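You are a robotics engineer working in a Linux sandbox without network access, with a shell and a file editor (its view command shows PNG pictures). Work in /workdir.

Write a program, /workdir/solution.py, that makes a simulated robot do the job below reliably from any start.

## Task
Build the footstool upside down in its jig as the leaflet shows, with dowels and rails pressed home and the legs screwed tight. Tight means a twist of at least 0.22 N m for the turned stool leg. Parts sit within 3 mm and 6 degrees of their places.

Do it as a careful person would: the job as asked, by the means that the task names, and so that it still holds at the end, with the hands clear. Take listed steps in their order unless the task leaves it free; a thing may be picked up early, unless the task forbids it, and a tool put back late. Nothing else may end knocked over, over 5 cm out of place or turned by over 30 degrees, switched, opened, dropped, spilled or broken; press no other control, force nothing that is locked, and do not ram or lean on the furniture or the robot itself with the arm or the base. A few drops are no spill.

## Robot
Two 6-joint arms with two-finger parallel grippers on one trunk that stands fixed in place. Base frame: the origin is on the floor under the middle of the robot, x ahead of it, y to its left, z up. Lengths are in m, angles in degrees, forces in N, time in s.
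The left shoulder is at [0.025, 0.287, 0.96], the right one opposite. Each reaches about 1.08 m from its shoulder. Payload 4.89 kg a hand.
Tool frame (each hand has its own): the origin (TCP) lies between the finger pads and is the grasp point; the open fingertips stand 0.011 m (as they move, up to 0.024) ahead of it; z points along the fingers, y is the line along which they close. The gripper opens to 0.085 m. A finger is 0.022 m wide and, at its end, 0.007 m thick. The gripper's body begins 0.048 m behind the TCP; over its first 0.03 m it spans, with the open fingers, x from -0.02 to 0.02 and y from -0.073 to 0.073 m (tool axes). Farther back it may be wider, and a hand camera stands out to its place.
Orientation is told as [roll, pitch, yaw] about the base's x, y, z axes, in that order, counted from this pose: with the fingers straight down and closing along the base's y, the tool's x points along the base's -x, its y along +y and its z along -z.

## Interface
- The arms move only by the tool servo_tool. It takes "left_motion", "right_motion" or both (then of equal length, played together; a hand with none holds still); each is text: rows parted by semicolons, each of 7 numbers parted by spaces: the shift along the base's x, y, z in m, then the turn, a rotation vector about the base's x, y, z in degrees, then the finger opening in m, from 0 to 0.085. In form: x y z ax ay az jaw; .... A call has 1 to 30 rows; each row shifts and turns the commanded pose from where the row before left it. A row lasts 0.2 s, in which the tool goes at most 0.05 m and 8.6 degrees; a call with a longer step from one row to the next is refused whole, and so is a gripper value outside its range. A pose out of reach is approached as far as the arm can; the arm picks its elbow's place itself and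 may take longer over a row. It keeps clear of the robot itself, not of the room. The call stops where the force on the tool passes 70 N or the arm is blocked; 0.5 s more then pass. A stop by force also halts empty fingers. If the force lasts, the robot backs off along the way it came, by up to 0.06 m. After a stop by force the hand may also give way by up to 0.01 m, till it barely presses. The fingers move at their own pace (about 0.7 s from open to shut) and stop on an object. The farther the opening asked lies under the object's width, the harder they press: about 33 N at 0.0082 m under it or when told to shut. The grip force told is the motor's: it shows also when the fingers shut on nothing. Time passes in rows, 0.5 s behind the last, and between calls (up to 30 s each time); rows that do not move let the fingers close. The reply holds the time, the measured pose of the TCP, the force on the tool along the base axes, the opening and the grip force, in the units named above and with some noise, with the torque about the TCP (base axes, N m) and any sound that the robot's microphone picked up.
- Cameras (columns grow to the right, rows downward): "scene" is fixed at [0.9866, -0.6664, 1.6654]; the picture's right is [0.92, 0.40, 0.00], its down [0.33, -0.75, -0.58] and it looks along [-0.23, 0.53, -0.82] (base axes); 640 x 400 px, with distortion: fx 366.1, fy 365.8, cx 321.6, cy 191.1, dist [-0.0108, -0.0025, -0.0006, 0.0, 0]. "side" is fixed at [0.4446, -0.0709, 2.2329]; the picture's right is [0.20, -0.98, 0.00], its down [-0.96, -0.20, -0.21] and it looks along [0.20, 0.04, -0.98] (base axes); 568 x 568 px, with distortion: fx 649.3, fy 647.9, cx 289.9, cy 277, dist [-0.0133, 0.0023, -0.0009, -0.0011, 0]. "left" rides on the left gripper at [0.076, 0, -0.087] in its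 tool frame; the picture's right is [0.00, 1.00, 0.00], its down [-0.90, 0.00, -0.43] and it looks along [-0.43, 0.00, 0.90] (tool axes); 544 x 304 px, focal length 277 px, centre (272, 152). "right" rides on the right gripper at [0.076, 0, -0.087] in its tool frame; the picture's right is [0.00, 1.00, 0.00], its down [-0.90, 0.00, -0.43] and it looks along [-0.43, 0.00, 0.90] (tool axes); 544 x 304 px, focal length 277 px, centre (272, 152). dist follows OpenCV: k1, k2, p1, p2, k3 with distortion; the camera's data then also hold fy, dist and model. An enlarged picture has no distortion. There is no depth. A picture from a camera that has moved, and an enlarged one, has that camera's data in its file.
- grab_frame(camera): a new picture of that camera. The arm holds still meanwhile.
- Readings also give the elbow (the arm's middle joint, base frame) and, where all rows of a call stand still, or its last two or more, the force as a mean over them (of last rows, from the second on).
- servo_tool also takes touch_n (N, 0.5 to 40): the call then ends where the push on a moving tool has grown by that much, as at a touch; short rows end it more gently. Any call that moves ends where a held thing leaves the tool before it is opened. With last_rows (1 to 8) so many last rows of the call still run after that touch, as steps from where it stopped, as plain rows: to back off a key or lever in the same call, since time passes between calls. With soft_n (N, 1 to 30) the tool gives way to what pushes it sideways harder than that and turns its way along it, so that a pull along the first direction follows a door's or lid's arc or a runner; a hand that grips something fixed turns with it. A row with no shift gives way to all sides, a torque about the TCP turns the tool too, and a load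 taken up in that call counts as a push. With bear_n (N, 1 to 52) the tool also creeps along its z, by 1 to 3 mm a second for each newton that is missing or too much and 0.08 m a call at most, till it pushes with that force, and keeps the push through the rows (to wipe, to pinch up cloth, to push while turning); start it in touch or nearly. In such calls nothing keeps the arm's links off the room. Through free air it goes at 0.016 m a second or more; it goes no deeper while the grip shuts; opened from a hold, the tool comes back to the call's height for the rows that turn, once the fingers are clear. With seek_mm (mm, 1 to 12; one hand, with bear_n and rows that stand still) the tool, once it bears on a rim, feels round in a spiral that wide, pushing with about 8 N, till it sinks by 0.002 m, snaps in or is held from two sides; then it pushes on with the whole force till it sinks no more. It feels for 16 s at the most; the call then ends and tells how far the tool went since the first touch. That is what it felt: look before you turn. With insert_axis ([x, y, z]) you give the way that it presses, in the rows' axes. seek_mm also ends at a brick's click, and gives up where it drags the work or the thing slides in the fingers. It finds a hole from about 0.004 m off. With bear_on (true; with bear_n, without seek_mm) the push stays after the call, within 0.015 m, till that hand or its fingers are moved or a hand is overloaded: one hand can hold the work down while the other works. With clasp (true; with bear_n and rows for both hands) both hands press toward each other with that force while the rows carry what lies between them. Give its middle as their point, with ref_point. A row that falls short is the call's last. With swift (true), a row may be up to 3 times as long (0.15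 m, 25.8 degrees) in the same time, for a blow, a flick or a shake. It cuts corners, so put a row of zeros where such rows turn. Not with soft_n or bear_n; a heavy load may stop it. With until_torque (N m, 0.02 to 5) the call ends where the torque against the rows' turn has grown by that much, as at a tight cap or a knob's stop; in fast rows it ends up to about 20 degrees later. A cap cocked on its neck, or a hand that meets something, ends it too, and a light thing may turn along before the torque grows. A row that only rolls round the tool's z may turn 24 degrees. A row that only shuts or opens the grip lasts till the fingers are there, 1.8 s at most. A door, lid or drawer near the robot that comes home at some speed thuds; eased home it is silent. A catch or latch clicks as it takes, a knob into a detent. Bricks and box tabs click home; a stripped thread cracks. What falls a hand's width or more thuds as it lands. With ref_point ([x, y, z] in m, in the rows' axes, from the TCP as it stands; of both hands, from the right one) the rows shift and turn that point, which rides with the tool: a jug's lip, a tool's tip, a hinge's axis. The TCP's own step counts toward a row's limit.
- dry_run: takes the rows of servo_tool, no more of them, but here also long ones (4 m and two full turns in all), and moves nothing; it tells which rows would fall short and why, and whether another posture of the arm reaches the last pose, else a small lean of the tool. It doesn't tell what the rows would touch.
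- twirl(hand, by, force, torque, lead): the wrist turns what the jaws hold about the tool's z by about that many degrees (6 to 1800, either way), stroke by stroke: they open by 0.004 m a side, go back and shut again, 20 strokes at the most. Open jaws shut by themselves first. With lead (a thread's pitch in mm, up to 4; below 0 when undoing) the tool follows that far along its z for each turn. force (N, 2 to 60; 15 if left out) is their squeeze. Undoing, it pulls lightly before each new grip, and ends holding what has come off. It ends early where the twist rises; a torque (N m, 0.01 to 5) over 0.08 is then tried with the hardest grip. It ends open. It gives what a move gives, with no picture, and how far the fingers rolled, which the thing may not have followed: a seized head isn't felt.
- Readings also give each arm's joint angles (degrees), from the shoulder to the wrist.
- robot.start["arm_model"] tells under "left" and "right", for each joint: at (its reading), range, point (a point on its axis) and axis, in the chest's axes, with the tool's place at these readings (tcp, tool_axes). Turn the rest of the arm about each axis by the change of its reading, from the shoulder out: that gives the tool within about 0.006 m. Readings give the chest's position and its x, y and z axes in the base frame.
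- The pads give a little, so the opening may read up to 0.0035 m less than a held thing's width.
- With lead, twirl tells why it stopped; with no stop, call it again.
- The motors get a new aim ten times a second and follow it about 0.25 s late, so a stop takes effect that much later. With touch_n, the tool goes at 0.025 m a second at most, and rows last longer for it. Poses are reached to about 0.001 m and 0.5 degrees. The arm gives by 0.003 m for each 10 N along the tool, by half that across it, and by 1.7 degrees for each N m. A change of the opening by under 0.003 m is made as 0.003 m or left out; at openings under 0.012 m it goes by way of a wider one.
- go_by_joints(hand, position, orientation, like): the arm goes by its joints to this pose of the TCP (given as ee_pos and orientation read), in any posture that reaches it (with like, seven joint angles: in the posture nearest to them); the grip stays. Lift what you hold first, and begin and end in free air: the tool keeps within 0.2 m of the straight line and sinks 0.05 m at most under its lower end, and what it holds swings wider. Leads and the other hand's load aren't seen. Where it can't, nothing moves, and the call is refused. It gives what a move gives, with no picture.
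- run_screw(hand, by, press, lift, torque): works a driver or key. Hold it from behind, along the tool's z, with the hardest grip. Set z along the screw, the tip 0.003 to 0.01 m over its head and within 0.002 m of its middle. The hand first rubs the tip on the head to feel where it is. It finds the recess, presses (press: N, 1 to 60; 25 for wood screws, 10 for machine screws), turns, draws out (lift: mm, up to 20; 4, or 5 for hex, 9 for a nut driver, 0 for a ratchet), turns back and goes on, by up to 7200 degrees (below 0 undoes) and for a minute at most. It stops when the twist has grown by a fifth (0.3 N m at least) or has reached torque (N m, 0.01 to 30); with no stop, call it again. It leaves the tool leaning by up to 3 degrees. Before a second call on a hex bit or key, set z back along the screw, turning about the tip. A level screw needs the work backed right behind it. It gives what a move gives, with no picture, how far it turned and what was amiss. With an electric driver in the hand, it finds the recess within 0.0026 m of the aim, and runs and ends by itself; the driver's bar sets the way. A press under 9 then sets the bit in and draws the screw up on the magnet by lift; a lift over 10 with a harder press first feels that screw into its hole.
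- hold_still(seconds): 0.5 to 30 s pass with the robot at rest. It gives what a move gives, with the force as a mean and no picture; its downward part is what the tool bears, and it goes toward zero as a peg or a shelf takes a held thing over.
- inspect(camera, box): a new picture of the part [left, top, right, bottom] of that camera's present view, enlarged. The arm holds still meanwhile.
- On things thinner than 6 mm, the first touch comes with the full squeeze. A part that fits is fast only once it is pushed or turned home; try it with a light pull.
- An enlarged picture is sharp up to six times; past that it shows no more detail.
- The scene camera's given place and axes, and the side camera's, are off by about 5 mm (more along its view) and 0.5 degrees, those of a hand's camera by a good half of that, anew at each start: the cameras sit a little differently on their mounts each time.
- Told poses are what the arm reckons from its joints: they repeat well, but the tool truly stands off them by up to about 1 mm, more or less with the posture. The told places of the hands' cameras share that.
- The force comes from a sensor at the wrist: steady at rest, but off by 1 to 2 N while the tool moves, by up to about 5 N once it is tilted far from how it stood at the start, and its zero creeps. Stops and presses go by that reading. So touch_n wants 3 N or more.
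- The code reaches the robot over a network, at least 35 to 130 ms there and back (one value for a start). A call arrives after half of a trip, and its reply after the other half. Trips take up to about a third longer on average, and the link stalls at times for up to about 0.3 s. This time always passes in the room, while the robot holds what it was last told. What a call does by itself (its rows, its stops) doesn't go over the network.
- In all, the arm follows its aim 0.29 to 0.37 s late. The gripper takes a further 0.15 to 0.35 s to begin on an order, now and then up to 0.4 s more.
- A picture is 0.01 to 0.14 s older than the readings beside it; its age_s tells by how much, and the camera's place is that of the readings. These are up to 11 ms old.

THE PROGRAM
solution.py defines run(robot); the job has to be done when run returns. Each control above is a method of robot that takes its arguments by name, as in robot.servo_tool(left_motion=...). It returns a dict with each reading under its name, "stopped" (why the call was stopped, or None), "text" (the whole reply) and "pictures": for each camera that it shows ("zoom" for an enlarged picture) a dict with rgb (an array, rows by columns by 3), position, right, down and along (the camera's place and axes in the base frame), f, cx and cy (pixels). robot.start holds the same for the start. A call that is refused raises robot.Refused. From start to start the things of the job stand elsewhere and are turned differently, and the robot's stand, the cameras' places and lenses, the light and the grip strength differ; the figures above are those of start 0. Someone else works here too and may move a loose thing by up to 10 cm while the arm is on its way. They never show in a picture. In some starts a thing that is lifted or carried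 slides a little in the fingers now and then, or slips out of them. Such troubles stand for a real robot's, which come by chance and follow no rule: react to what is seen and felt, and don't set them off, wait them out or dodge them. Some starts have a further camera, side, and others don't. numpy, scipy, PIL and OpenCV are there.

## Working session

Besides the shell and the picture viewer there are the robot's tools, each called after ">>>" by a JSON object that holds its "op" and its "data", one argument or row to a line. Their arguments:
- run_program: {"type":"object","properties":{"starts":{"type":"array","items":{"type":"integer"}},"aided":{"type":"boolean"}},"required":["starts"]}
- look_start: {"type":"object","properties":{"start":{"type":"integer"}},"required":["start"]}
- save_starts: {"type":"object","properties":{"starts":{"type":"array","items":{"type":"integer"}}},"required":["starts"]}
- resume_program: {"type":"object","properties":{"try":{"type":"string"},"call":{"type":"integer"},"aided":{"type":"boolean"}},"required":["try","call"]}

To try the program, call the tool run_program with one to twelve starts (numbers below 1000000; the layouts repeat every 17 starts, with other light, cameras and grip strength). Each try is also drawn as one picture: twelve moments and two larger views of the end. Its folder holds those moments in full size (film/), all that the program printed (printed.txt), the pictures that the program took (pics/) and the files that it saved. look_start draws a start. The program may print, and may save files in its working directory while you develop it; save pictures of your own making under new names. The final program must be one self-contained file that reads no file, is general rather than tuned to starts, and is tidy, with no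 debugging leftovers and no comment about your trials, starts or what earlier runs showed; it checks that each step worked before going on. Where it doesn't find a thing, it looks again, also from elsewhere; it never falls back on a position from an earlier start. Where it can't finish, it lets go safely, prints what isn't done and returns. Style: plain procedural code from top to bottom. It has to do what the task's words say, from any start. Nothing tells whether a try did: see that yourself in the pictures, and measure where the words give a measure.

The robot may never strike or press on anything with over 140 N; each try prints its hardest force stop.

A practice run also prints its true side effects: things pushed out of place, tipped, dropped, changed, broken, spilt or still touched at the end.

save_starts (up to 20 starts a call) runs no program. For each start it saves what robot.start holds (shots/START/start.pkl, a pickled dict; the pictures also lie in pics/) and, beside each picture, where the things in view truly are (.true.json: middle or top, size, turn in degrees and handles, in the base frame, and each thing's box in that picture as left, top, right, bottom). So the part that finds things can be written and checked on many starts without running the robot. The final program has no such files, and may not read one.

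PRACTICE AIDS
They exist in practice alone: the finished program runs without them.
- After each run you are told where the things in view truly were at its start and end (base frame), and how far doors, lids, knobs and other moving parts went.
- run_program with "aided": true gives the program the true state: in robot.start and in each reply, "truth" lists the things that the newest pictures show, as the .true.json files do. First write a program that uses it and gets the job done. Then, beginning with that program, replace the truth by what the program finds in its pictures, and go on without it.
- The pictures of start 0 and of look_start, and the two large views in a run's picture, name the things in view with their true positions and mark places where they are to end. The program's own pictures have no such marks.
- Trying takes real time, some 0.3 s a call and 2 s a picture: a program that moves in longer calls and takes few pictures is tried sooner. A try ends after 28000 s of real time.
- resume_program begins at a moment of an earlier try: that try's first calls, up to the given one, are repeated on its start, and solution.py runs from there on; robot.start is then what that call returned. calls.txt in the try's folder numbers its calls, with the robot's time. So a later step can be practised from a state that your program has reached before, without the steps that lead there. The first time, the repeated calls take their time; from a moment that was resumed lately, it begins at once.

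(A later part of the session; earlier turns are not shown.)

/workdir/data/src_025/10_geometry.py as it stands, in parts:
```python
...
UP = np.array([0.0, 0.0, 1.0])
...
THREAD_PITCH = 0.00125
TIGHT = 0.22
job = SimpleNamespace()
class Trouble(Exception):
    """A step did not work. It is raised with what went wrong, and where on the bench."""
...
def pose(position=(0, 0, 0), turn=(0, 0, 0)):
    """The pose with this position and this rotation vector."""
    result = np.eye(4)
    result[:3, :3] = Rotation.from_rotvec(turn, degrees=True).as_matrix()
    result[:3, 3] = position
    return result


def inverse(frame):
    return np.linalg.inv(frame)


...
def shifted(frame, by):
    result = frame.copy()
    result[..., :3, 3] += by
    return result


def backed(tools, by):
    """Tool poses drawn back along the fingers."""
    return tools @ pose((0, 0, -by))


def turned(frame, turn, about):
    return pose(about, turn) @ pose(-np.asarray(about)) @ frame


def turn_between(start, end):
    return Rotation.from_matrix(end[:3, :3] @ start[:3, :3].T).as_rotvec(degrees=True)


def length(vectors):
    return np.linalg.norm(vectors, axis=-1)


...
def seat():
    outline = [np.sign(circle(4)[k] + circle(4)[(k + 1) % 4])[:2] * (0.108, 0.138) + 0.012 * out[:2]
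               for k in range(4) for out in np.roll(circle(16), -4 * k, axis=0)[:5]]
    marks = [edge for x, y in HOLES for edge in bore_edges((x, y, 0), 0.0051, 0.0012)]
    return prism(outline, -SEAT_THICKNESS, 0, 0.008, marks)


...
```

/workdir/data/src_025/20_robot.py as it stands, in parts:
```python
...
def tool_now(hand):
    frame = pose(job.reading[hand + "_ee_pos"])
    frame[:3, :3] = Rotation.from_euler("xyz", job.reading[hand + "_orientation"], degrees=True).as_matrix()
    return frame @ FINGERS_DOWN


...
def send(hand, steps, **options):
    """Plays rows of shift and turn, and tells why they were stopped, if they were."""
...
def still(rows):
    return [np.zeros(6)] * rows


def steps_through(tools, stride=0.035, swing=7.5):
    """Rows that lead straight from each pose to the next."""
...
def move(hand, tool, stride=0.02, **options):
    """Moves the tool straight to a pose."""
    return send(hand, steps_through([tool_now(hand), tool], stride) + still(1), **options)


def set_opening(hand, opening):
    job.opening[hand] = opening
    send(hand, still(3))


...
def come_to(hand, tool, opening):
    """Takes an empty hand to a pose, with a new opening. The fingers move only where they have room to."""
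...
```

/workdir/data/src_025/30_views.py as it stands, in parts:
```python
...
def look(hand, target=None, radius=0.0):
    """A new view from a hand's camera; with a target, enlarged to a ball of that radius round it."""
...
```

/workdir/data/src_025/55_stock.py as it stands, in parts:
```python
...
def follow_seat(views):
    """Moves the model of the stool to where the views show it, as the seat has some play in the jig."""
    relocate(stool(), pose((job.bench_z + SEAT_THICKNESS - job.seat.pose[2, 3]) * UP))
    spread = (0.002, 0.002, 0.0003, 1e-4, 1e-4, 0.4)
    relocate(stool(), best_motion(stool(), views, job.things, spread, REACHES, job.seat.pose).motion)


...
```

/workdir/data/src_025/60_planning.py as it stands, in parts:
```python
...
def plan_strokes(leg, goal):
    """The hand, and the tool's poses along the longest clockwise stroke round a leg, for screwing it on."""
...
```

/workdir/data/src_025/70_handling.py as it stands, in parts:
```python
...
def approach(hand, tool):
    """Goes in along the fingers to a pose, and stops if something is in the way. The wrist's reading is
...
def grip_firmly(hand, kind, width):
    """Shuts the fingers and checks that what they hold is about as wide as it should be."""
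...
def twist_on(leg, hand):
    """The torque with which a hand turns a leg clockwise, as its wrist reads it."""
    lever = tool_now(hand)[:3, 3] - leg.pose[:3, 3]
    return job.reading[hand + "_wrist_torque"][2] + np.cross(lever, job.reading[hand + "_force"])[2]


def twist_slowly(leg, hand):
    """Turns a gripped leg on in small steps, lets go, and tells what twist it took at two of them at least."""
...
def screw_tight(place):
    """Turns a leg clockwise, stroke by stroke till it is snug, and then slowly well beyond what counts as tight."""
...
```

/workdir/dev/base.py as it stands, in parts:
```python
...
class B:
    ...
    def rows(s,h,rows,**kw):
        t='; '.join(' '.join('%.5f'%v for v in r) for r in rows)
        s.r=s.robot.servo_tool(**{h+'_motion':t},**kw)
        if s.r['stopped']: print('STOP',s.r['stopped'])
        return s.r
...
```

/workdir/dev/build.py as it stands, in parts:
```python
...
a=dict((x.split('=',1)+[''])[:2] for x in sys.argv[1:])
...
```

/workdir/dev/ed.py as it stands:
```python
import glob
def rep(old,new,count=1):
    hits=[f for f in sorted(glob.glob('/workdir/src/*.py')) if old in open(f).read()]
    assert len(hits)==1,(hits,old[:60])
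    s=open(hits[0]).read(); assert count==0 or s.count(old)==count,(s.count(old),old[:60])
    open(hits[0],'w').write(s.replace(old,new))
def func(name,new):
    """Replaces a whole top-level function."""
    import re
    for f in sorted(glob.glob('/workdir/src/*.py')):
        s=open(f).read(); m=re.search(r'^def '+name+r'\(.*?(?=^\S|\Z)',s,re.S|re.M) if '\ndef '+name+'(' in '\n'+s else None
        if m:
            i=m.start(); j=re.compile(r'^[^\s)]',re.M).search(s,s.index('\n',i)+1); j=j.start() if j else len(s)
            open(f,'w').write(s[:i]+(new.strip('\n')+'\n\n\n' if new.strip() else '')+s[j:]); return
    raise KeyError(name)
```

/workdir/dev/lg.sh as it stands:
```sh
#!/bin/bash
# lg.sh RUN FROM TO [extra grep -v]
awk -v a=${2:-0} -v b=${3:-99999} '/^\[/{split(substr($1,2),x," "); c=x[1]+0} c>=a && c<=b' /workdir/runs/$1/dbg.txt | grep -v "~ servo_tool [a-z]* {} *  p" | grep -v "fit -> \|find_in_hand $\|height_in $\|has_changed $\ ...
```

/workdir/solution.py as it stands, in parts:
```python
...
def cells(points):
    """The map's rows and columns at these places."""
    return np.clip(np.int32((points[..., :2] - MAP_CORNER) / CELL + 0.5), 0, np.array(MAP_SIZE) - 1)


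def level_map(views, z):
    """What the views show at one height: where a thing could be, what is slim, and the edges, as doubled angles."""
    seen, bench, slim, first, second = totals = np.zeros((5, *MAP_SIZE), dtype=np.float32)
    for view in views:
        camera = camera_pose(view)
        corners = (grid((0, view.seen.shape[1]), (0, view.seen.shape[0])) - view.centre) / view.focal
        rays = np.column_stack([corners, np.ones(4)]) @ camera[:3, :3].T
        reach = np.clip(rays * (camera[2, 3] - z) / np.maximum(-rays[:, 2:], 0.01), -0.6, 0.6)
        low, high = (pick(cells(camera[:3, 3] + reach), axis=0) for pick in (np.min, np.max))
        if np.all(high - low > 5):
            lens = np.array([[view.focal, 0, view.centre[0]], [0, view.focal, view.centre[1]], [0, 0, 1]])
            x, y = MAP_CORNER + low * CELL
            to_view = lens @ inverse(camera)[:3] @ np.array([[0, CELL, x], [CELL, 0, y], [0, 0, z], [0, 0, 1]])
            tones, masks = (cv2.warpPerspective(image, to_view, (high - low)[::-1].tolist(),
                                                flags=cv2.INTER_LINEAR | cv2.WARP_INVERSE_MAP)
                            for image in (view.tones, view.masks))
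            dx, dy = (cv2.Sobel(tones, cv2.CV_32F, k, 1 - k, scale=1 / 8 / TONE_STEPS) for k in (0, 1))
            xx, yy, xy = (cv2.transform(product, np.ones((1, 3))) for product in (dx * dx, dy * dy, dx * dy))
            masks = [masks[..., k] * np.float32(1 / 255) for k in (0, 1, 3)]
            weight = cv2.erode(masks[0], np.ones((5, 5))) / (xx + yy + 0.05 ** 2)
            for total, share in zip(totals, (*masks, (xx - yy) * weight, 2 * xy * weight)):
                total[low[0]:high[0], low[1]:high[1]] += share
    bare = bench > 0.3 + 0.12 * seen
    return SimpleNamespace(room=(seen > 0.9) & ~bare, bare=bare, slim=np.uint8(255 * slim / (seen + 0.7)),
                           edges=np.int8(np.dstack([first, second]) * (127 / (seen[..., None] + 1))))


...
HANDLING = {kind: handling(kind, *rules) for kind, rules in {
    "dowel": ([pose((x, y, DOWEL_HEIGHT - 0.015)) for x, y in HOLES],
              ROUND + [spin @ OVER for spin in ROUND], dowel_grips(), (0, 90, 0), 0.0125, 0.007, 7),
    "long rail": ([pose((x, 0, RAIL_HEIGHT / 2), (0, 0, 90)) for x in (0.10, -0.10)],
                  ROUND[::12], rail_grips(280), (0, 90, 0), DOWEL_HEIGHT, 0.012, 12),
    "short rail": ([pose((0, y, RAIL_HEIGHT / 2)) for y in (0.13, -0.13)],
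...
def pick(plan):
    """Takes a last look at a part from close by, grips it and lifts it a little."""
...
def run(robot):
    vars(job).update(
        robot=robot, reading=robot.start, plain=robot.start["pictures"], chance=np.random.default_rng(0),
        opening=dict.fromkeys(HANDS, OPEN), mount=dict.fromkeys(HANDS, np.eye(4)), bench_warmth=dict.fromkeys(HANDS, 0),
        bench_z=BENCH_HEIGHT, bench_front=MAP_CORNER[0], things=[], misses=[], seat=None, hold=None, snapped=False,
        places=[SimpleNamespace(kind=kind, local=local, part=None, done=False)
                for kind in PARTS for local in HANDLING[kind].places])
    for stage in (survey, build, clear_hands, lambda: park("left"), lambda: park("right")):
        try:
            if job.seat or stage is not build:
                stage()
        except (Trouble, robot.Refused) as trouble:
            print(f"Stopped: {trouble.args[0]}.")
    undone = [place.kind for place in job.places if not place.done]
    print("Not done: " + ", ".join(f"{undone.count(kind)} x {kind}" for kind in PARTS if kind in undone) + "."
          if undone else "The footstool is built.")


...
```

```bash
cd /workdir; awk '/^\[/{split(substr($1,2),x," "); c=x[1]+0} c>=747 && c<=790' runs/025_start26/dbg.txt | cut -c1-160 | sed -e 's/ cpu=[0-9]*//' -e 's/~ servo_tool//'
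```

```text
[747 t=1570]    left {'touch_n': 5}   p (852.9,-7.5,945.7) F (0.2,-2.2,-0.4) M [ 0.27 -0.01  0.09] w (49.8)
[748 t=1572]    left {'touch_n': 5}   p (855.3,-4.7,934.3) F (-0.6,-1.2,-0.6) M [ 0.13 -0.12  0.03] w (49.8)
[749 t=1573]    left {}   p (855.4,-4.8,934.4) F (0.9,-1.7,0.4) M [0.15 0.06 0.07] w (29.3)
[750 t=1578]    left {'until_torque': 0.25}   p (861.6,8.7,934.1) F (2.8,-0.7,2.4) M [0.23 0.07 0.02] w (29.3)
[751 t=1580]    left {}   p (861.6,8.7,934.1) F (0.9,-1.3,-0.9) M [ 0.13  0.13 -0.07] w (39.5)
[752 t=1584]    left {}   p (855.0,-5.5,933.5) F (1.3,-1.2,0.0) M [0.14 0.15 0.09] w (39.5)
[753 t=1586]    left {}   p (855.0,-5.4,933.6) F (0.3,-0.7,0.4) M [0.17 0.11 0.1 ] w (29.3)
[754 t=1590]    left {'until_torque': 0.25}   p (862.1,8.0,933.3) F (0.5,0.7,2.4) M [ 0.18  0.22 -0.08] w (29.3)
[755 t=1592]    left {}   p (861.9,7.9,932.1) F (1.5,-0.6,0.0) M [ 0.09  0.21 -0.1 ] w (39.5)
[756 t=1596]    left {}   p (855.9,-5.2,933.7) F (0.8,-0.5,-0.4) M [0.04 0.07 0.05] w (39.5)
[757 t=1598]    left {}   p (855.7,-4.8,933.7) F (0.4,-0.3,-0.7) M [0.07 0.02 0.03] w (29.3)
[758 t=1602]    left {'until_torque': 0.25}   p (861.9,7.6,933.5) F (0.8,-3.0,3.1) M [ 0.18  0.14 -0.04] w (29.3)
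[759 t=1604]    left {}   p (861.9,7.5,933.5) F (1.3,-1.2,-0.4) M [ 0.15  0.17 -0.09] w (39.5)
[760 t=1608]    left {}   p (855.8,-4.2,932.8) F (-0.3,-1.6,-0.1) M [ 0.18 -0.06  0.04] w (39.5)
[761 t=1610]    left {}   p (855.9,-4.3,932.9) F (0.5,-2.2,0.0) M [ 0.22 -0.01  0.06] w (28.9)
[762 t=1614]    left {'until_torque': 0.25}   p (862.3,7.7,932.5) F (-1.6,-4.1,3.1) M [ 0.14  0.14 -0.03] w (28.9)
[763 t=1616]    left {}   p (862.2,7.6,932.5) F (0.7,-0.5,0.2) M [ 0.07  0.1  -0.06] w (39.5)
[764 t=1621]    left {}   p (856.4,-3.8,933.4) F (0.1,-0.4,-0.9) M [ 0.03 -0.04  0.02] w (39.5)
[765 t=1622]    left {}   p (856.4,-3.9,933.5) F (0.5,-1.0,-0.9) M [ 0.07 -0.03  0.  ] w (28.9)
[766 t=1626]    left {'until_torque': 0.25}   p (862.1,7.6,933.0) F (1.1,-6.3,2.2) M [ 0.08  0.4  -0.05] w (28.9)
[767 t=1628]    left {}   p (862.1,7.5,933.0) F (1.0,-1.1,-0.6) M [ 0.13  0.14 -0.08] w (40.7)
[768 t=1633]    left {}   p (856.1,-2.5,932.6) F (0.5,-0.6,-0.7) M [0.07 0.01 0.04] w (40.7)
[769 t=1635]    left {}   p (856.2,-3.3,932.9) F (1.4,-3.2,0.0) M [ 0.02 -0.04  0.  ] w (28.9)
[770 t=1639]    left {'until_torque': 0.25}   p (861.7,6.9,932.5) F (-3.0,-8.6,1.7) M [ 0.13  0.07 -0.03] w (28.9)
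[771 t=1641]    left {}   p (861.6,6.7,932.5) F (0.5,-0.7,-0.7) M [ 0.06  0.07 -0.05] w (40.3)
[772 t=1645]    left {}   p (856.5,-1.0,932.7) F (0.4,-1.5,0.0) M [0.16 0.04 0.07] w (40.3)
[773 t=1647]    left {}   p (857.0,-2.7,933.7) F (3.7,-4.6,0.0) M [0.1  0.09 0.04] w (28.9)
[774 t=1651]    left {'until_torque': 0.25}   p (861.9,5.9,933.3) F (-1.8,-14.1,4.0) M [ 0.02 -0.01 -0.03] w (28.9)
[775 t=1653]    left {}   p (862.0,6.0,933.2) F (1.1,-0.4,0.0) M [ 0.05  0.16 -0.08] w (40.3)
[776 t=1658]    left {}   p (856.9,0.3,932.1) F (0.9,-0.8,0.4) M [0.04 0.12 0.06] w (40.3)
[777 t=1659]    left {}   p (857.9,-1.8,932.7) F (7.9,-9.6,-0.4) M [ 0.06 -0.05 -0.03] w (28.9)
[778 t=1664]    left {'until_torque': 0.25}   p (861.7,5.9,933.0) F (-1.3,-18.2,2.4) M [-0.12  0.17 -0.1 ] w (28.9)
[779 t=1666]    left {}   p (861.8,5.1,932.2) F (0.8,-0.1,-1.0) M [-0.03  0.13 -0.06] w (40.3)
[780 t=1670]    left {}   p (857.1,4.0,933.0) F (0.2,-1.3,0.3) M [0.13 0.01 0.04] w (40.3)
[781 t=1672]    left {}   p (858.9,-0.6,934.0) F (12.0,-13.6,-0.2) M [ 0.    0.06 -0.01] w (28.9)
[782 t=1676]    left {'until_torque': 0.25}   p (861.7,7.3,936.2) F (-1.1,-22.3,5.2) M [-0.04  0.35 -0.09] w (28.9)
[783 t=1679]    left {}   p (861.6,5.0,933.4) F (1.2,-0.7,-0.1) M [ 0.06  0.17 -0.09] w (40.3)
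[784 t=1683]    left {}   p (858.8,6.2,933.1) F (1.4,-4.2,0.9) M [0.11 0.04 0.04] w (41.0)
[785 t=1685]    left {}   p (861.1,1.7,934.8) F (15.9,-16.0,1.9) M [0.02 0.02 0.08] w (28.9)
[786 t=1689]    left {'until_torque': 0.25}   p (862.3,10.7,935.6) F (-4.8,-21.6,7.2) M [ 0.01  0.11 -0.07] w (28.9)
[787 t=1692]    left {}   p (862.2,8.5,932.9) F (0.7,-0.8,-0.7) M [ 0.08  0.1  -0.07] w (40.3)
[788 t=1696]    left {}   p (857.9,5.6,932.3) F (1.3,-4.3,0.6) M [ 0.17 -0.05  0.06] w (41.0)
[789 t=1698]    left {}   p (860.4,1.7,934.2) F (14.0,-17.3,1.1) M [ 0.02 -0.02  0.05] w (28.9)
[790 t=1702]    left {'until_torque': 0.25}   p (862.0,10.4,934.9) F (-1.3,-22.9,6.1) M [-0.01  0.22 -0.08] w (28.9)
```

```bash
cd /workdir/dev; cat > e32.py <<'EOF'
from ed import *
func("twist_slowly", '''def twist_slowly(leg, hand, rows):
    """Turns a gripped leg on row by row, lets go, and tells what twist it took in two of the rows at least."""
    twists = []
    for row in rows:
        send(hand, [row] + still(1))
        twists.append(twist_on(leg, hand))
    set_opening(hand, 0.04)
    return sorted(twists)[-2] - twist_on(leg, hand)


def play_back(hand, rows):
    """Undoes rows exactly. Going back from the measured pose instead would drift sideways, stroke by stroke."""
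    send(hand, [-row for row in rows[::-1]] + still(1))
''')
func("screw_tight", '''def screw_tight(place):
    """Turns a leg clockwise, stroke by stroke till it is snug, and then slowly well beyond what counts as tight."""
    leg, seat_before = place.part, job.seat.pose
    hand, stroke = plan_strokes(leg, job.seat.pose @ place.local)
    come_to(hand, backed(stroke[0], 0.05), 0.05)
    follow_seat([look(hand)])
    stroke = job.seat.pose @ inverse(seat_before) @ stroke
    angles = np.arange(len(stroke)) * length(turn_between(stroke[0], stroke[1]))
    sinking = (angles / 360 * THREAD_PITCH + np.minimum(angles / 60, 1) * 0.001)[:, None]
    fast = steps_through(shifted(stroke, -sinking * UP), swing=8.5)
    slow = steps_through([turned(stroke[0], -2.5 * k * UP, leg.pose[:3, 3]) for k in range(9)])
    snug, wanted = False, TIGHT + 0.1
    approach(hand, stroke[0])
    for _ in range(int(7 * 360 / angles[-1]) + 6):
        grip_firmly(hand, "leg", 0.03)
        if snug:
            twist = twist_slowly(leg, hand, slow)
            if twist > wanted:
                move(hand, backed(tool_now(hand), 0.05), 0.015)
                return hand
            snug, wanted = twist > TIGHT / 2, max(wanted - 0.02, TIGHT + 0.04)
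            play_back(hand, slow)
        elif send(hand, fast, until_torque=TIGHT + 0.03):
            set_opening(hand, 0.04)
            snug, reached = True, np.argmin([length(turn_between(tool, tool_now(hand))) for tool in stroke])
            send(hand, steps_through([tool_now(hand), *stroke[reached::-1]], swing=8.5) + still(1))
        else:
            set_opening(hand, 0.04)
            play_back(hand, fast)
    raise Trouble("the leg does not come tight", leg.pose[:3, 3])
''')
EOF
PYTHONPATH=. python e32.py; cd ..; sed -n '/^def twist_on/,/^def is_home/p' src/70_handling.py; grep -n "TROUBLE" runs/025_start29/dbg.txt runs/024_start18/dbg.txt | cut -c1-200
```

```text
def twist_on(leg, hand):
    """The torque with which a hand turns a leg clockwise, as its wrist reads it."""
    lever = tool_now(hand)[:3, 3] - leg.pose[:3, 3]
    return job.reading[hand + "_wrist_torque"][2] + np.cross(lever, job.reading[hand + "_force"])[2]


def twist_slowly(leg, hand, rows):
    """Turns a gripped leg on row by row, lets go, and tells what twist it took in two of the rows at least."""
    twists = []
    for row in rows:
        send(hand, [row] + still(1))
        twists.append(twist_on(leg, hand))
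    set_opening(hand, 0.04)
    return sorted(twists)[-2] - twist_on(leg, hand)


def play_back(hand, rows):
    """Undoes rows exactly. Going back from the measured pose instead would drift sideways, stroke by stroke."""
    send(hand, [-row for row in rows[::-1]] + still(1))


def screw_tight(place):
    """Turns a leg clockwise, stroke by stroke till it is snug, and then slowly well beyond what counts as tight."""
    leg, seat_before = place.part, job.seat.pose
    hand, stroke = plan_strokes(leg, job.seat.pose @ place.local)
    come_to(hand, backed(stroke[0], 0.05), 0.05)
    follow_seat([look(hand)])
    stroke = job.seat.pose @ inverse(seat_before) @ stroke
    angles = np.arange(len(stroke)) * length(turn_between(stroke[0], stroke[1]))
    sinking = (angles / 360 * THREAD_PITCH + np.minimum(angles / 60, 1) * 0.001)[:, None]
    fast = steps_through(shifted(stroke, -sinking * UP), swing=8.5)
    slow = steps_through([turned(stroke[0], -2.5 * k * UP, leg.pose[:3, 3]) for k in range(9)])
    snug, wanted = False, TIGHT + 0.1
    approach(hand, stroke[0])
    for _ in range(int(7 * 360 / angles[-1]) + 6):
        grip_firmly(hand, "leg", 0.03)
        if snug:
            twist = twist_slowly(leg, hand, slow)
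            if twist > wanted:
                move(hand, backed(tool_now(hand), 0.05), 0.015)
                return hand
            snug, wanted = twist > TIGHT / 2, max(wanted - 0.02, TIGHT + 0.04)
            play_back(hand, slow)
        elif send(hand, fast, until_torque=TIGHT + 0.03):
            set_opening(hand, 0.04)
            snug, reached = True, np.argmin([length(turn_between(tool, tool_now(hand))) for tool in stroke])
            send(hand, steps_through([tool_now(hand), *stroke[reached::-1]], swing=8.5) + still(1))
        else:
            set_opening(hand, 0.04)
            play_back(hand, fast)
    raise Trouble("the leg does not come tight", leg.pose[:3, 3])


def is_home(place, hand):
runs/025_start29/dbg.txt:123:[93 t=226 cpu=29] pick TROUBLE a dowel slipped out of the fingers
runs/025_start29/dbg.txt:211:[140 t=335 cpu=33] set_in TROUBLE a dowel slipped out of the fingers
runs/025_start29/dbg.txt:460:[283 t=644 cpu=45] pick TROUBLE something has been moved
runs/025_start29/dbg.txt:1001:[603 t=1324 cpu=72] pick TROUBLE a block slipped out of the fingers
runs/025_start29/dbg.txt:1030:[620 t=1363 cpu=73] set_in TROUBLE a block slipped out of the fingers
runs/025_start29/dbg.txt:1491:[906 t=2037 cpu=85] set_in TROUBLE a leg slipped out of the fingers
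runs/024_start18/dbg.txt:294:[191 t=397 cpu=29] pick TROUBLE the dowel is not where it was
```

```bash
cd /workdir; grep -n "clear_hands\|is_home -> False" runs/025_start29/dbg.txt runs/024_start18/dbg.txt | cut -c1-200; n=$(grep "is_home -> False" runs/025_start29/dbg.txt | head -1 | sed 's/^\[\([0-9]*\).*/\1/'); W=200 dev/lg.sh 025_start29 $((n-22)) $((n+28)) "stool_views"; echo; n=$(grep "is_home -> False" runs/024_start18/dbg.txt | head -1 | sed 's/^\[\([0-9]*\).*/\1/'); W=200 dev/lg.sh 024_start18 $((n-22)) $((n+28)) "stool_views"
```

```text
runs/025_start29/dbg.txt:124:[93 t=226 cpu=29] clear_hands 
runs/025_start29/dbg.txt:212:[140 t=335 cpu=33] clear_hands 
runs/025_start29/dbg.txt:461:[283 t=644 cpu=45] clear_hands 
runs/025_start29/dbg.txt:529:[326 t=740 cpu=51] is_home -> False dowel(750.8,-179.8,765.1) z[0. 0. 1.] truth(751.0,-180.0,765.0) tilt 3 yaw -107.0
runs/025_start29/dbg.txt:530:[326 t=740 cpu=51] clear_hands 
runs/025_start29/dbg.txt:1002:[603 t=1324 cpu=72] clear_hands 
runs/025_start29/dbg.txt:1031:[620 t=1363 cpu=73] clear_hands 
runs/025_start29/dbg.txt:1492:[906 t=2037 cpu=85] clear_hands 
runs/025_start29/dbg.txt:1733:[1070 t=2466 cpu=92] clear_hands 
runs/024_start18/dbg.txt:295:[191 t=397 cpu=29] clear_hands 
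runs/024_start18/dbg.txt:538:[332 t=653 cpu=40] is_home -> False dowel(690.7,-70.5,763.5) z[0. 0. 1.] truth(690.0,-70.0,760.0) tilt 1 yaw -103.0
runs/024_start18/dbg.txt:539:[332 t=653 cpu=40] clear_hands 
runs/024_start18/dbg.txt:1460:[889 t=1913 cpu=72] clear_hands 
[306 t=685]   find_in_hand -> dowel(750.4,-180.8,778.3) z[-0.003  0.005  1.   ] truth(750.0,-180.0,778.0) tilt 1 yaw -107.0 off (1.3,-0.0,0.2) (-0.0,-1.1,-0.0) [1: s0.66 f0.95 n32]
[308 t=691]   ~ left {'touch_n': 7} STOP:row 14: touch  p (747.1,-175.0,792.1) F (-1.1,-0.2,0.1) M [-0.08 -0.19  0.05] w (9.6)
[310 t=691]   height_in -> (5.9) [3: s0.40 f0.58 n17]
[312 t=695] set_in -> dowel(751.0,-180.6,766.9) z[0. 0. 1.] truth(750.0,-180.0,766.0) tilt 1 yaw -107.0
[312 t=695] press dowel (0, 0) 40
[317 t=717]   ~ right {'touch_n': 40} STOP:row 24: touch  p (752.7,-180.5,804.2) F (-2.2,0.6,3.7) M [ 0.14 -0.05 -0.03] w (0.0)
[318 t=720] press dowel (0, 0) 40
[321 t=728]   ~ right {'touch_n': 40} STOP:row 25: touch  p (752.1,-180.5,804.1) F (-2.1,-0.6,2.2) M [ 0.05 -0.05  0.01] w (0.0)
[324 t=740]   post_watcher -> True (534.5,-55.0,860.7)
[326 t=740]   height_in -> (4.5) [3: s0.59 f0.61 n100]
[326 t=740] is_home -> False dowel(750.8,-179.8,765.1) z[0. 0. 1.] truth(751.0,-180.0,765.0) tilt 3 yaw -107.0
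[326 t=740] clear_hands 
[326 t=740] look_again (750.8,-179.8,765.1)
[336 t=764]   take_stock 4
[336 t=764]     height_in -> (4.7) [3: s0.51 f0.43 n200]
[336 t=764] look_again -> missing []
   block(727.4,-331.0,755.8) z[0. 0. 1.] truth(727.0,-331.0,756.0) tilt 0 yaw -110.0
[336 t=764] === STEP {'dowel': 6, 'long rail': 0, 'short rail': 0, 'block': 0, 'leg': 0}
[336 t=764] press dowel (0, 0) 40
[339 t=776]   ~ right {'touch_n': 40} STOP:row 28: touch ['heard: snap'] p (751.3,-179.0,799.4) F (-2.6,-0.1,6.7) M [-0.09 -0.07 -0.03] w (0.0)
[342 t=786]   post_watcher -> True (684.8,62.8,859.5)
[344 t=786]   height_in -> (0.4) [3: s0.68 f0.75 n88]
[344 t=786] is_home -> True dowel(750.5,-179.2,760.5) z[0. 0. 1.] truth(751.0,-180.0,760.0) tilt 1 yaw -107.0
[344 t=786] === STEP {'dowel': 7, 'long rail': 0, 'short rail': 0, 'block': 0, 'leg': 0}
[344 t=786] plan_regrip 
[344 t=786] pick right dowel(870.1,-526.7,745.3) z[ 0.998  0.061 -0.   ] truth(870.0,-527.0,745.0) tilt 90 yaw 93.0 grip(cost 5.1 tilt 90 p(-21.0,-0.0,-19.0) lean 0) cost 9.7 goal (650.0,140.0,755.3)
[348 t=802]   ~ right {'touch_n': 5}   p (889.6,-524.7,778.7) F (-1.0,-0.6,-1.0) M [ 0.07 -0.15  0.02] w (18.0)
[349 t=803]   ~ right {'touch_n': 5}   p (889.1,-525.3,767.1) F (-1.1,-0.2,0.1) M [ 0.04 -0.17  0.01] w (18.0)
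[351 t=806] pick -> width (9.6) look s0.67 n67 moved (-0.1,-0.2,0.0)
[351 t=806] put_down (650.0,140.0,755.3)

[311 t=622] pick -> width (9.7) look s0.30 n20 moved (0.4,-0.0,0.0)
[311 t=622] set_in dowel (690.9,-70.2,760.3)
[313 t=628]   post_watcher -> True (564.2,286.6,875.6)
[315 t=628]   find_in_hand -> dowel(691.6,-70.3,788.9) z[-0.03  -0.002  1.   ] truth(691.0,-70.0,788.0) tilt 1 yaw -103.0 off (0.5,-0.0,-0.2) (-0.0,-1.6,-0.0) [1: s0.62 f0.67 n37]
[319 t=631]   find_in_hand -> dowel(690.2,-69.9,778.4) z[-0.001  0.005  1.   ] truth(690.0,-70.0,778.0) tilt 2 yaw -103.0 off (0.6,-0.0,-0.3) (-0.0,-1.4,-0.0) [1: s0.62 f0.68 n36]
[321 t=636]   ~ right {'touch_n': 7} STOP:row 13: touch  p (682.6,-70.2,792.6) F (-1.0,-0.4,-0.8) M [ 0.12 -0.32  0.04] w (9.7)
[323 t=636]   height_in -> (7.6) [3: s0.46 f0.73 n21]
[325 t=640] set_in -> dowel(690.5,-70.4,768.3) z[0. 0. 1.] truth(690.0,-70.0,766.0) tilt 0 yaw -103.0
[325 t=640] press dowel (0, 0) 40
[329 t=651]   ~ right {'touch_n': 40} STOP:row 28: touch ['heard: snap'] p (691.4,-69.8,799.1) F (-3.5,-0.8,4.4) M [ 0.08 -0.21 -0.01] w (0.0)
[330 t=653]   post_watcher -> True (564.1,286.5,875.6)
[332 t=653]   height_in -> (2.8) [3: s0.63 f0.38 n92]
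[332 t=653] is_home -> False dowel(690.7,-70.5,763.5) z[0. 0. 1.] truth(690.0,-70.0,760.0) tilt 1 yaw -103.0
[332 t=653] clear_hands 
[332 t=653] look_again (690.7,-70.5,763.5)
[341 t=671]   take_stock 4
[341 t=671]     height_in -> (0.2) [3: s0.48 f0.34 n176]
[341 t=671] look_again -> missing []
   block(652.3,-261.7,755.6) z[-0.  0.  1.] truth(652.0,-261.0,756.0) tilt 0 yaw -24.0
   block(630.9,-139.0,755.6) z[-0.  0.  1.] truth(631.0,-139.0,756.0) tilt 0 yaw -117.0
[341 t=671] === STEP {'dowel': 7, 'long rail': 0, 'short rail': 0, 'block': 0, 'leg': 0}
[341 t=671] press dowel (0, 0) 40
[344 t=682]   ~ right {'touch_n': 40} STOP:row 27: touch  p (691.5,-69.4,799.1) F (-2.9,-0.5,3.6) M [ 0.1  -0.19  0.  ] w (0.0)
[345 t=685] press dowel (0, 0) 40
[348 t=694]   ~ right {'touch_n': 40} STOP:row 27: touch  p (691.9,-69.4,799.0) F (-2.9,-0.4,4.9) M [ 0.07 -0.13 -0.01] w (0.0)
[350 t=702]   post_watcher -> True (564.5,146.8,857.1)
[352 t=702]   height_in -> (0.2) [3: s0.61 f0.60 n88]
[352 t=702] is_home -> True dowel(690.9,-70.3,760.8) z[0. 0. 1.] truth(690.0,-70.0,760.0) tilt 1 yaw -103.0
[352 t=702] === STEP {'dowel': 8, 'long rail': 0, 'short rail': 0, 'block': 0, 'leg': 0}
[352 t=702] pick left long rail(869.8,456.8,757.1) z[-0. -0.  1.] truth(869.0,455.0,757.0) tilt 0 yaw 151.0 grip(cost 0.8 tilt 15 p(-6.2,-0.0,22.3) lean 0) cost 2.8 goal (890.7,0.2,775.3)
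[356 t=717]   ~ left {'touch_n': 5}   p (861.8,459.1,791.2) F (-0.6,0.8,0.7) M [-0.12 -0.07  0.  ] w (27.9)
[357 t=719]   ~ left {'touch_n': 5}   p (863.4,458.0,779.4) F (-0.9,0.2,0.7) M [-0.02 -0.1   0.03] w (27.9)
[359 t=722] pick -> width (19.9) look s0.78 n54 moved (-0.7,-1.7,0.1)
[359 t=722] set_in long rail (890.7,0.2,775.3)
```

```bash
cd /workdir/dev; cat > e33.py <<'EOF'
from ed import *
rep('''            if twist > wanted:
                move(hand, backed(tool_now(hand), 0.05), 0.015)
''','''            if twist > wanted:
                print(f"A leg is tight, with a twist of {twist:.2f} N m.")
                move(hand, backed(tool_now(hand), 0.05), 0.015)
''')
rep('''things=[], misses=[], seat=None, hold=None, snapped=False,
        places=[SimpleNamespace(kind=kind, local=local, part=None, done=False)
                for kind in PARTS for local in HANDLING[kind].places])''','''things=[], misses=[], seat=None, hold=None, snapped=False,
        just_looked=False, places=[SimpleNamespace(kind=kind, local=local, part=None, done=False)
                                   for kind in PARTS for local in HANDLING[kind].places])''')
rep("low, high = (pick(cells(camera[:3, 3] + reach), axis=0) for pick in (np.min, np.max))",
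    "low, high = (bound(cells(camera[:3, 3] + reach), axis=0) for bound in (np.min, np.max))")
EOF
PYTHONPATH=. python e33.py; cd ..; cat dev/build.py; python dev/build.py final; awk 'length>120' solution.py | wc -l; python - <<'EOF'
import ast,re,collections
s=open('/workdir/solution.py').read(); t=ast.parse(s)
names=collections.Counter(n.id for n in ast.walk(t) if isinstance(n,ast.Name) and isinstance(n.ctx,ast.Load))
for n in t.body:
    if isinstance(n,ast.FunctionDef) and not names[n.name]: print('unused func',n.name)
    if isinstance(n,ast.Assign):
        for x in ast.walk(n.targets[0]):
            if isinstance(x,ast.Name) and not names[x.id]: print('unused const',x.id)
for f in ast.walk(t):
    if isinstance(f,ast.FunctionDef):
        loads={n.id for n in ast.walk(f) if isinstance(n,ast.Name) and isinstance(n.ctx,ast.Load)}
        st={n.id for n in ast.walk(f) if isinstance(n,ast.Name) and isinstance(n.ctx,ast.Store)}|{a.arg for a in f.args.args}
        u=st-loads-{'_'}
        if u: print(f.name,'unused',u)
print(re.findall(r'.*(?:open\(|truth|debug|trial|layout |start \d).*',s))
EOF
tail -c 300 solution.py | cat -A | tail -3; head -5 runs/025_start26/calls.txt; sed -n 15,40p dev/t10.py
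```

```text
"""python dev/build.py [final] [state=RUN/CALL] [stop=EXPR] [verbose] [pre=FILE] [wrap=a,b]"""
import sys,glob,base64
a=dict((x.split('=',1)+[''])[:2] for x in sys.argv[1:])
src=''.join(open(f).read() for f in sorted(glob.glob('/workdir/src/*.py')))
if 'final' not in a:
    st=''
    if 'state' in a:
        r,c=a['state'].rsplit('/',1); d=glob.glob(f'/workdir/runs/{r}*')[0]
        st=base64.b64encode(open(f'{d}/state/{int(c):04d}.bin','rb').read()).decode()
    pre=open(a['pre']).read() if 'pre' in a else ''
    src+=f"\n\nSTATE = {st!r}\nSTOP_WHEN = {a.get('stop','')!r}\nVERBOSE = {'verbose' in a}\nPRELUDE = {pre!r}\nEXTRA_WRAPS = {[x for x in a.get('wrap','').split(',') if x]!r}\n"+open('/workdir/dev/hooks.py').read()
compile(src,'s','exec')
open('/workdir/solution.py','w').write(src.rstrip()+'\n')
print(len(src.split('\n')),'lines')
2051 lines
0
[]
    undone = [place.kind for place in job.places if not place.done]$
    print("Not done: " + ", ".join(f"{undone.count(kind)} x {kind}" for kind in PARTS if kind in undone) + "."$
          if undone else "The footstool is built.")$
1 3.5 s servo_tool
2 5.5 s servo_tool
3 5.7 s grab_frame
4 8.6 s servo_tool
5 8.6 s grab_frame
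    class Refused(Exception): pass
    rows=0; calls=0; width=0; turns=0; unreach=0
    def servo_tool(self,left_motion=None,right_motion=None,**k):
        hand='left' if left_motion else 'right'; r=dict(job.reading,stopped=None,text='snap' if k.get('touch_n',0)>30 else ''); t=tool_now(hand); self.calls+=1
        for row in (left_motion or right_motion).split(';'):
            v=np.array(row.split(),float); assert length(v[:3])<0.05 and length(v[3:6])<8.6 and 0<=v[6]<=0.085,v
            t=shifted(turned(t,v[3:6],t[:3,3]),v[:3]); self.rows+=1
            if not solve_arm(hand,t)[1]: self.unreach+=1
        r[hand+'_ee_pos']=t[:3,3].tolist(); r[hand+'_orientation']=Rotation.from_matrix((t@inverse(FINGERS_DOWN))[:3,:3]).as_euler('xyz',degrees=True).tolist()
        if not holds(hand): r[hand+'_grip_width']=max(v[6],self.width if v[6]==0 else 0)
        r[hand+'_wrist_torque']=[0,0,0.4*(v[6]==0)]
        if 'until_torque' in k:
            self.turns+=1
            if self.turns%2==0: r['stopped']='torque'
        return r
_grip=grip_firmly
def grip(hand,kind,width): job.robot.width=width; _grip(hand,kind,width); job.robot.width=0
lib.grip_firmly=grip
lib.look=lambda hand,*a: None
lib.fit=lambda part,*a,**k: part
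lib.has_changed=lambda *a: False
lib.follow_seat=lambda v: None
lib.stool_views=lambda *a: []
lib.find_in_hand=lambda v: None
lib.height_in=lambda *a: 0.001
def _stock(views,area,thorough):
```

```bash
cd /workdir; export OMP_NUM_THREADS=1 OPENBLAS_NUM_THREADS=1; (python dev/t10.py "[13]" > v/t10a.txt 2>&1 &) ; python dev/t10.py "[16]" > v/t10b.txt 2>&1; sleep 3; tail -n 6 v/t10a.txt v/t10b.txt | cut -c1-250; python dev/build.py final; cp -r src data/src_026; cp solution.py data/final_026.py; grep -n "DEV\|dbg" solution.py | head -3
```

```text
==> v/t10a.txt <==
== 13 22s calls 471 rows 4715 unreach 0 unwatched 0 left 0 A leg is tight, with a twist of 0.40 N m. | A leg is tight, with a twist of 0.40 N m. | A leg is tight, with a twist of 0.40 N m. | A leg is tight, with a twist of 0.40 N m. | True True | 

==> v/t10b.txt <==
== 16 31s calls 484 rows 5155 unreach 0 unwatched 0 left 0 A leg is tight, with a twist of 0.40 N m. | A leg is tight, with a twist of 0.40 N m. | A leg is tight, with a twist of 0.40 N m. | A leg is tight, with a twist of 0.40 N m. | True True | 
2051 lines
```

>>> {"op": "run_program", "data": {
  "starts": [118,111,109,107,105]
}}

```text
start 118: the program ran to its end; ended at 2078 s after 916 calls; force stops 0; side effects: none; picture: runs/026_start118/film.png
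truly, at the start (base frame, m): bored corner block middle [0.644, -0.06, 0.756], turned 68.0 degrees; bored corner block middle [0.685, -0.299, 0.756], turned -74.0 degrees; bored corner block middle [0.844, -0.227, 0.756], turned 15.0 degrees; bored corner block middle [0.866, -0.34, 0.756], turned -8.0 degrees; fluted dowel middle [0.774, -0.308, 0.755], turned 51.0 degrees; fluted dowel middle [0.997, 0.026, 0.745], turned 88.0 degrees; fluted dowel middle [0.812, -0.481, 0.755], turned 6.0 degrees; fluted dowel middle [0.856, -0.515, 0.755], turned -122.0 degrees; fluted dowel middle [1.024, 0.069, 0.755], turned 30.0 degrees; fluted dowel middle [0.865, -0.476, 0.755], turned 55.0 degrees; fluted dowel middle [1.019, -0.253, 0.755], turned -33.0 degrees; fluted dowel middle [0.944, -0.501, 0.755], turned -120.0 degrees; long stool rail middle [0.881, 0.402, 0.757], turned -8.0 degrees; long stool rail middle [0.872, 0.336, 0.757], turned 2.0 degrees; short stool rail middle [0.849, 0.221, 0.757], turned -99.0 degrees; short stool rail middle [0.909, 0.284, 0.757], turned -88.0 degrees
truly, at the end (base frame, m): bored corner block middle [0.914, 0.101, 0.773], turned -46.0 degrees; bored corner block middle [0.913, -0.103, 0.773], turned -135.0 degrees; bored corner block middle [0.769, -0.102, 0.773], turned 134.0 degrees; bored corner block middle [0.769, 0.102, 0.773], turned 45.0 degrees; fluted dowel middle [0.941, 0.069, 0.761], turned 84.0 degrees; fluted dowel middle [0.74, -0.07, 0.761], turned -135.0 degrees; fluted dowel middle [0.88, -0.131, 0.761], turned 20.0 degrees; fluted dowel middle [0.94, -0.071, 0.761], turned -93.0 degrees; fluted dowel middle [0.741, 0.07, 0.761], turned 14.0 degrees; fluted dowel middle [0.801, 0.129, 0.761], turned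 86.0 degrees; fluted dowel middle [0.8, -0.131, 0.761], turned -48.0 degrees; fluted dowel middle [0.881, 0.129, 0.761], turned -120.0 degrees; long stool rail middle [0.941, -0.001, 0.775], turned -90.0 degrees; long stool rail middle [0.741, 0.0, 0.775], turned -90.0 degrees; short stool rail middle [0.841, 0.129, 0.775], turned -90.0 degrees; short stool rail middle [0.84, -0.131, 0.775], turned -91.0 degrees
Looking again: the fingers met something on the way.
A leg is tight, with a twist of 0.37 N m.
A leg is tight, with a twist of 0.38 N m.
A leg is tight, with a twist of 0.37 N m.
A leg is tight, with a twist of 0.39 N m.
The footstool is built.

start 111: the program ran to its end; ended at 1977 s after 898 calls; force stops 0; side effects: none; picture: runs/026_start111/film.png
truly, at the start (base frame, m): bored corner block middle [0.668, -0.143, 0.756], turned 1.0 degrees; bored corner block middle [0.881, -0.435, 0.756], turned 171.0 degrees; bored corner block middle [0.65, -0.222, 0.756], turned -101.0 degrees; bored corner block middle [0.851, -0.22, 0.756], turned 108.0 degrees; fluted dowel middle [0.982, -0.162, 0.755], turned -16.0 degrees; fluted dowel middle [0.703, -0.396, 0.755], turned 39.0 degrees; fluted dowel middle [0.932, -0.054, 0.755], turned 106.0 degrees; fluted dowel middle [0.938, 0.009, 0.755], turned -160.0 degrees; fluted dowel middle [0.693, -0.083, 0.755], turned 112.0 degrees; fluted dowel middle [0.776, -0.373, 0.755], turned -160.0 degrees; fluted dowel middle [0.76, -0.159, 0.755], turned -51.0 degrees; fluted dowel middle [0.72, -0.27, 0.755], turned -111.0 degrees; long stool rail middle [0.841, 0.579, 0.757], turned 178.0 degrees; long stool rail middle [0.811, 0.447, 0.757], turned -6.0 degrees; short stool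 rail middle [0.797, 0.32, 0.757], turned -104.0 degrees; short stool rail middle [0.725, 0.385, 0.757], turned -85.0 degrees
truly, at the end (base frame, m): bored corner block middle [0.718, 0.201, 0.773], turned 45.0 degrees; bored corner block middle [0.864, -0.003, 0.773], turned -135.0 degrees; bored corner block middle [0.863, 0.201, 0.773], turned -45.0 degrees; bored corner block middle [0.719, -0.003, 0.773], turned 135.0 degrees; fluted dowel middle [0.751, 0.229, 0.761], turned 108.0 degrees; fluted dowel middle [0.831, -0.031, 0.761], turned 170.0 degrees; fluted dowel middle [0.891, 0.169, 0.761], turned 125.0 degrees; fluted dowel middle [0.891, 0.029, 0.761], turned 153.0 degrees; fluted dowel middle [0.831, 0.229, 0.761], turned -21.0 degrees; fluted dowel middle [0.691, 0.169, 0.761], turned -53.0 degrees; long stool rail middle [0.891, 0.099, 0.775], turned 90.0 degrees; long stool rail middle [0.691, 0.099, 0.775], turned -90.0 degrees; short stool rail middle [0.791, -0.031, 0.775], turned -90.0 degrees; short stool rail middle [0.791, 0.229, 0.775], turned -90.0 degrees; turned stool leg middle [0.72, -0.001, 0.864], turned 93.0 degrees; turned stool leg middle [0.861, -0.001, 0.864], turned -137.0 degrees
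A leg is tight, with a twist of 0.54 N m.
A leg is tight, with a twist of 0.47 N m.
A leg is tight, with a twist of 0.52 N m.
A leg is tight, with a twist of 0.55 N m.
The footstool is built.

start 109: the program ran to its end; ended at 2269 s after 990 calls; force stops 0; side effects: none; picture: runs/026_start109/film.png
truly, at the start (base frame, m): bored corner block middle [0.664, -0.064, 0.756], turned -29.0 degrees; bored corner block middle [0.916, -0.403, 0.756], turned 157.0 degrees; bored corner block middle [1.099, -0.163, 0.756], turned -71.0 degrees; bored corner block middle [0.836, -0.134, 0.756], turned -76.0 degrees; fluted dowel middle [0.769, -0.34, 0.755], turned 118.0 degrees; fluted dowel middle [0.773, -0.098, 0.755], turned 24.0 degrees; fluted dowel middle [0.76, -0.2, 0.755], turned -8.0 degrees; fluted dowel middle [0.805, -0.055, 0.755], turned 83.0 degrees; fluted dowel middle [0.935, 0.164, 0.755], turned -6.0 degrees; fluted dowel middle [0.996, -0.06, 0.755], turned 149.0 degrees; fluted dowel middle [0.891, -0.048, 0.755], turned 119.0 degrees; fluted dowel middle [0.966, -0.341, 0.755], turned -103.0 degrees; long stool rail middle [0.787, 0.581, 0.757], turned -10.0 degrees; long stool rail middle [0.85, 0.477, 0.757], turned 3.0 degrees; short stool rail middle [0.814, 0.373, 0.757], turned -95.0 degrees; short stool rail middle [0.863, 0.421, 0.757], turned -91.0 degrees
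truly, at the end (base frame, m): bored corner block middle [0.861, 0.252, 0.773], turned -45.0 degrees; bored corner block middle [0.861, 0.047, 0.773], turned -134.0 degrees; bored corner block middle [0.717, 0.047, 0.773], turned 135.0 degrees; bored corner block middle [0.716, 0.252, 0.773], turned 46.0 degrees; fluted dowel middle [0.689, 0.22, 0.761], turned 164.0 degrees; fluted dowel middle [0.829, 0.279, 0.761], turned 54.0 degrees; fluted dowel middle [0.749, 0.28, 0.761], turned 29.0 degrees; fluted dowel middle [0.889, 0.219, 0.761], turned 101.0 degrees; fluted dowel middle [0.889, 0.079, 0.761], turned -5.0 degrees; fluted dowel middle [0.689, 0.08, 0.761], turned 136.0 degrees; fluted dowel middle [0.829, 0.019, 0.761], turned -72.0 degrees; long stool rail middle [0.889, 0.149, 0.775], turned -90.0 degrees; long stool rail middle [0.689, 0.15, 0.775], turned -90.0 degrees; short stool rail middle [0.789, 0.019, 0.775], turned -90.0 degrees; short stool rail middle [0.789, 0.279, 0.775], turned -90.0 degrees; turned stool leg middle [0.859, 0.049, 0.864], turned -159.0 degrees
Looking again: the fingers did not close on the short rail.
A leg is tight, with a twist of 0.39 N m.
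A leg is tight, with a twist of 0.38 N m.
A leg is tight, with a twist of 0.37 N m.
A leg is tight, with a twist of 0.35 N m.
The footstool is built.

start 107: the program ran to its end; ended at 2094 s after 944 calls; force stops 0; side effects: none; picture: runs/026_start107/film.png
truly, at the start (base frame, m): bored corner block middle [0.629, -0.25, 0.756], turned 83.0 degrees; bored corner block middle [0.638, -0.394, 0.756], turned 162.0 degrees; bored corner block middle [0.768, -0.178, 0.756], turned 16.0 degrees; bored corner block middle [0.731, -0.27, 0.756], turned 0.0 degrees; fluted dowel middle [0.861, -0.218, 0.755], turned 117.0 degrees; fluted dowel middle [0.676, -0.178, 0.755], turned -98.0 degrees; fluted dowel middle [0.975, -0.056, 0.755], turned 26.0 degrees; fluted dowel middle [0.954, -0.448, 0.755], turned -122.0 degrees; fluted dowel middle [0.979, 0.108, 0.755], turned -33.0 degrees; fluted dowel middle [0.885, -0.137, 0.755], turned -152.0 degrees; fluted dowel middle [0.797, -0.425, 0.755], turned -79.0 degrees; fluted dowel middle [0.682, -0.312, 0.755], turned 21.0 degrees; long stool rail middle [0.734, 0.392, 0.757], turned 167.0 degrees; long stool rail middle [0.798, 0.503, 0.757], turned 0.0 degrees; short stool rail middle [0.875, 0.269, 0.757], turned 82.0 degrees; short stool rail middle [0.72, 0.32, 0.757], turned 91.0 degrees
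truly, at the end (base frame, m): bored corner block middle [0.864, 0.152, 0.773], turned -45.0 degrees; bored corner block middle [0.862, -0.053, 0.773], turned -136.0 degrees; bored corner block middle [0.719, 0.152, 0.773], turned 45.0 degrees; bored corner block middle [0.718, -0.053, 0.773], turned 135.0 degrees; fluted dowel middle [0.691, 0.12, 0.761], turned 147.0 degrees; fluted dowel middle [0.891, 0.119, 0.761], turned -69.0 degrees; fluted dowel middle [0.691, -0.02, 0.761], turned 38.0 degrees; fluted dowel middle [0.89, -0.021, 0.761], turned -91.0 degrees; fluted dowel middle [0.831, 0.179, 0.761], turned -33.0 degrees; fluted dowel middle [0.75, -0.08, 0.761], turned -138.0 degrees; fluted dowel middle [0.751, 0.18, 0.761], turned -108.0 degrees; fluted dowel middle [0.83, -0.081, 0.761], turned 20.0 degrees; long stool rail middle [0.691, 0.05, 0.775], turned 90.0 degrees; long stool rail middle [0.891, 0.049, 0.775], turned -90.0 degrees; short stool rail middle [0.79, -0.081, 0.775], turned 90.0 degrees; short stool rail middle [0.791, 0.179, 0.775], turned 90.0 degrees
A leg is tight, with a twist of 0.35 N m.
A leg is tight, with a twist of 0.38 N m.
A leg is tight, with a twist of 0.35 N m.
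A leg is tight, with a twist of 0.38 N m.
The footstool is built.

start 105: the program ran to its end; ended at 2250 s after 975 calls; force stops 0; side effects: none; picture: runs/026_start105/film.png
truly, at the start (base frame, m): bored corner block middle [0.656, -0.075, 0.756], turned -135.0 degrees; bored corner block middle [1.085, -0.198, 0.756], turned -120.0 degrees; bored corner block middle [0.805, -0.085, 0.756], turned 3.0 degrees; bored corner block middle [0.773, -0.173, 0.756], turned -6.0 degrees; fluted dowel middle [0.797, -0.354, 0.755], turned 135.0 degrees; fluted dowel middle [0.863, -0.168, 0.755], turned 51.0 degrees; fluted dowel middle [0.94, 0.19, 0.755], turned 169.0 degrees; fluted dowel middle [0.875, -0.07, 0.755], turned -122.0 degrees; fluted dowel middle [0.783, -0.036, 0.755], turned -21.0 degrees; fluted dowel middle [0.877, -0.36, 0.755], turned 92.0 degrees; fluted dowel middle [0.855, -0.216, 0.755], turned 24.0 degrees; fluted dowel middle [0.957, 0.087, 0.755], turned -127.0 degrees; long stool rail middle [0.88, 0.57, 0.757], turned 0.0 degrees; long stool rail middle [0.823, 0.644, 0.757], turned -12.0 degrees; short stool rail middle [0.7, 0.503, 0.757], turned -93.0 degrees; short stool rail middle [0.743, 0.409, 0.757], turned 90.0 degrees
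truly, at the end (base frame, m): bored corner block middle [0.862, 0.251, 0.773], turned -46.0 degrees; bored corner block middle [0.717, 0.047, 0.773], turned 135.0 degrees; bored corner block middle [0.717, 0.251, 0.773], turned 45.0 degrees; bored corner block middle [0.861, 0.046, 0.773], turned -135.0 degrees; fluted dowel middle [0.829, 0.019, 0.761], turned 152.0 degrees; fluted dowel middle [0.749, 0.019, 0.761], turned 49.0 degrees; fluted dowel middle [0.749, 0.279, 0.761], turned 162.0 degrees; fluted dowel middle [0.689, 0.079, 0.761], turned -107.0 degrees; fluted dowel middle [0.889, 0.219, 0.761], turned -6.0 degrees; fluted dowel middle [0.889, 0.079, 0.761], turned 123.0 degrees; fluted dowel middle [0.689, 0.219, 0.761], turned 54.0 degrees; fluted dowel middle [0.829, 0.279, 0.761], turned -112.0 degrees; long stool rail middle [0.689, 0.149, 0.775], turned -90.0 degrees; long stool rail middle [0.889, 0.149, 0.775], turned -90.0 degrees; short stool rail middle [0.789, 0.279, 0.775], turned -90.0 degrees; short stool rail middle [0.789, 0.019, 0.775], turned 90.0 degrees
A leg is tight, with a twist of 0.36 N m.
A leg is tight, with a twist of 0.39 N m.
A leg is tight, with a twist of 0.43 N m.
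Looking again: the leg sits badly in the fingers.
Looking again: the leg sits badly in the fingers.
Looking again: the leg is not where it was.
A leg is tight, with a twist of 0.40 N m.
The footstool is built.
```

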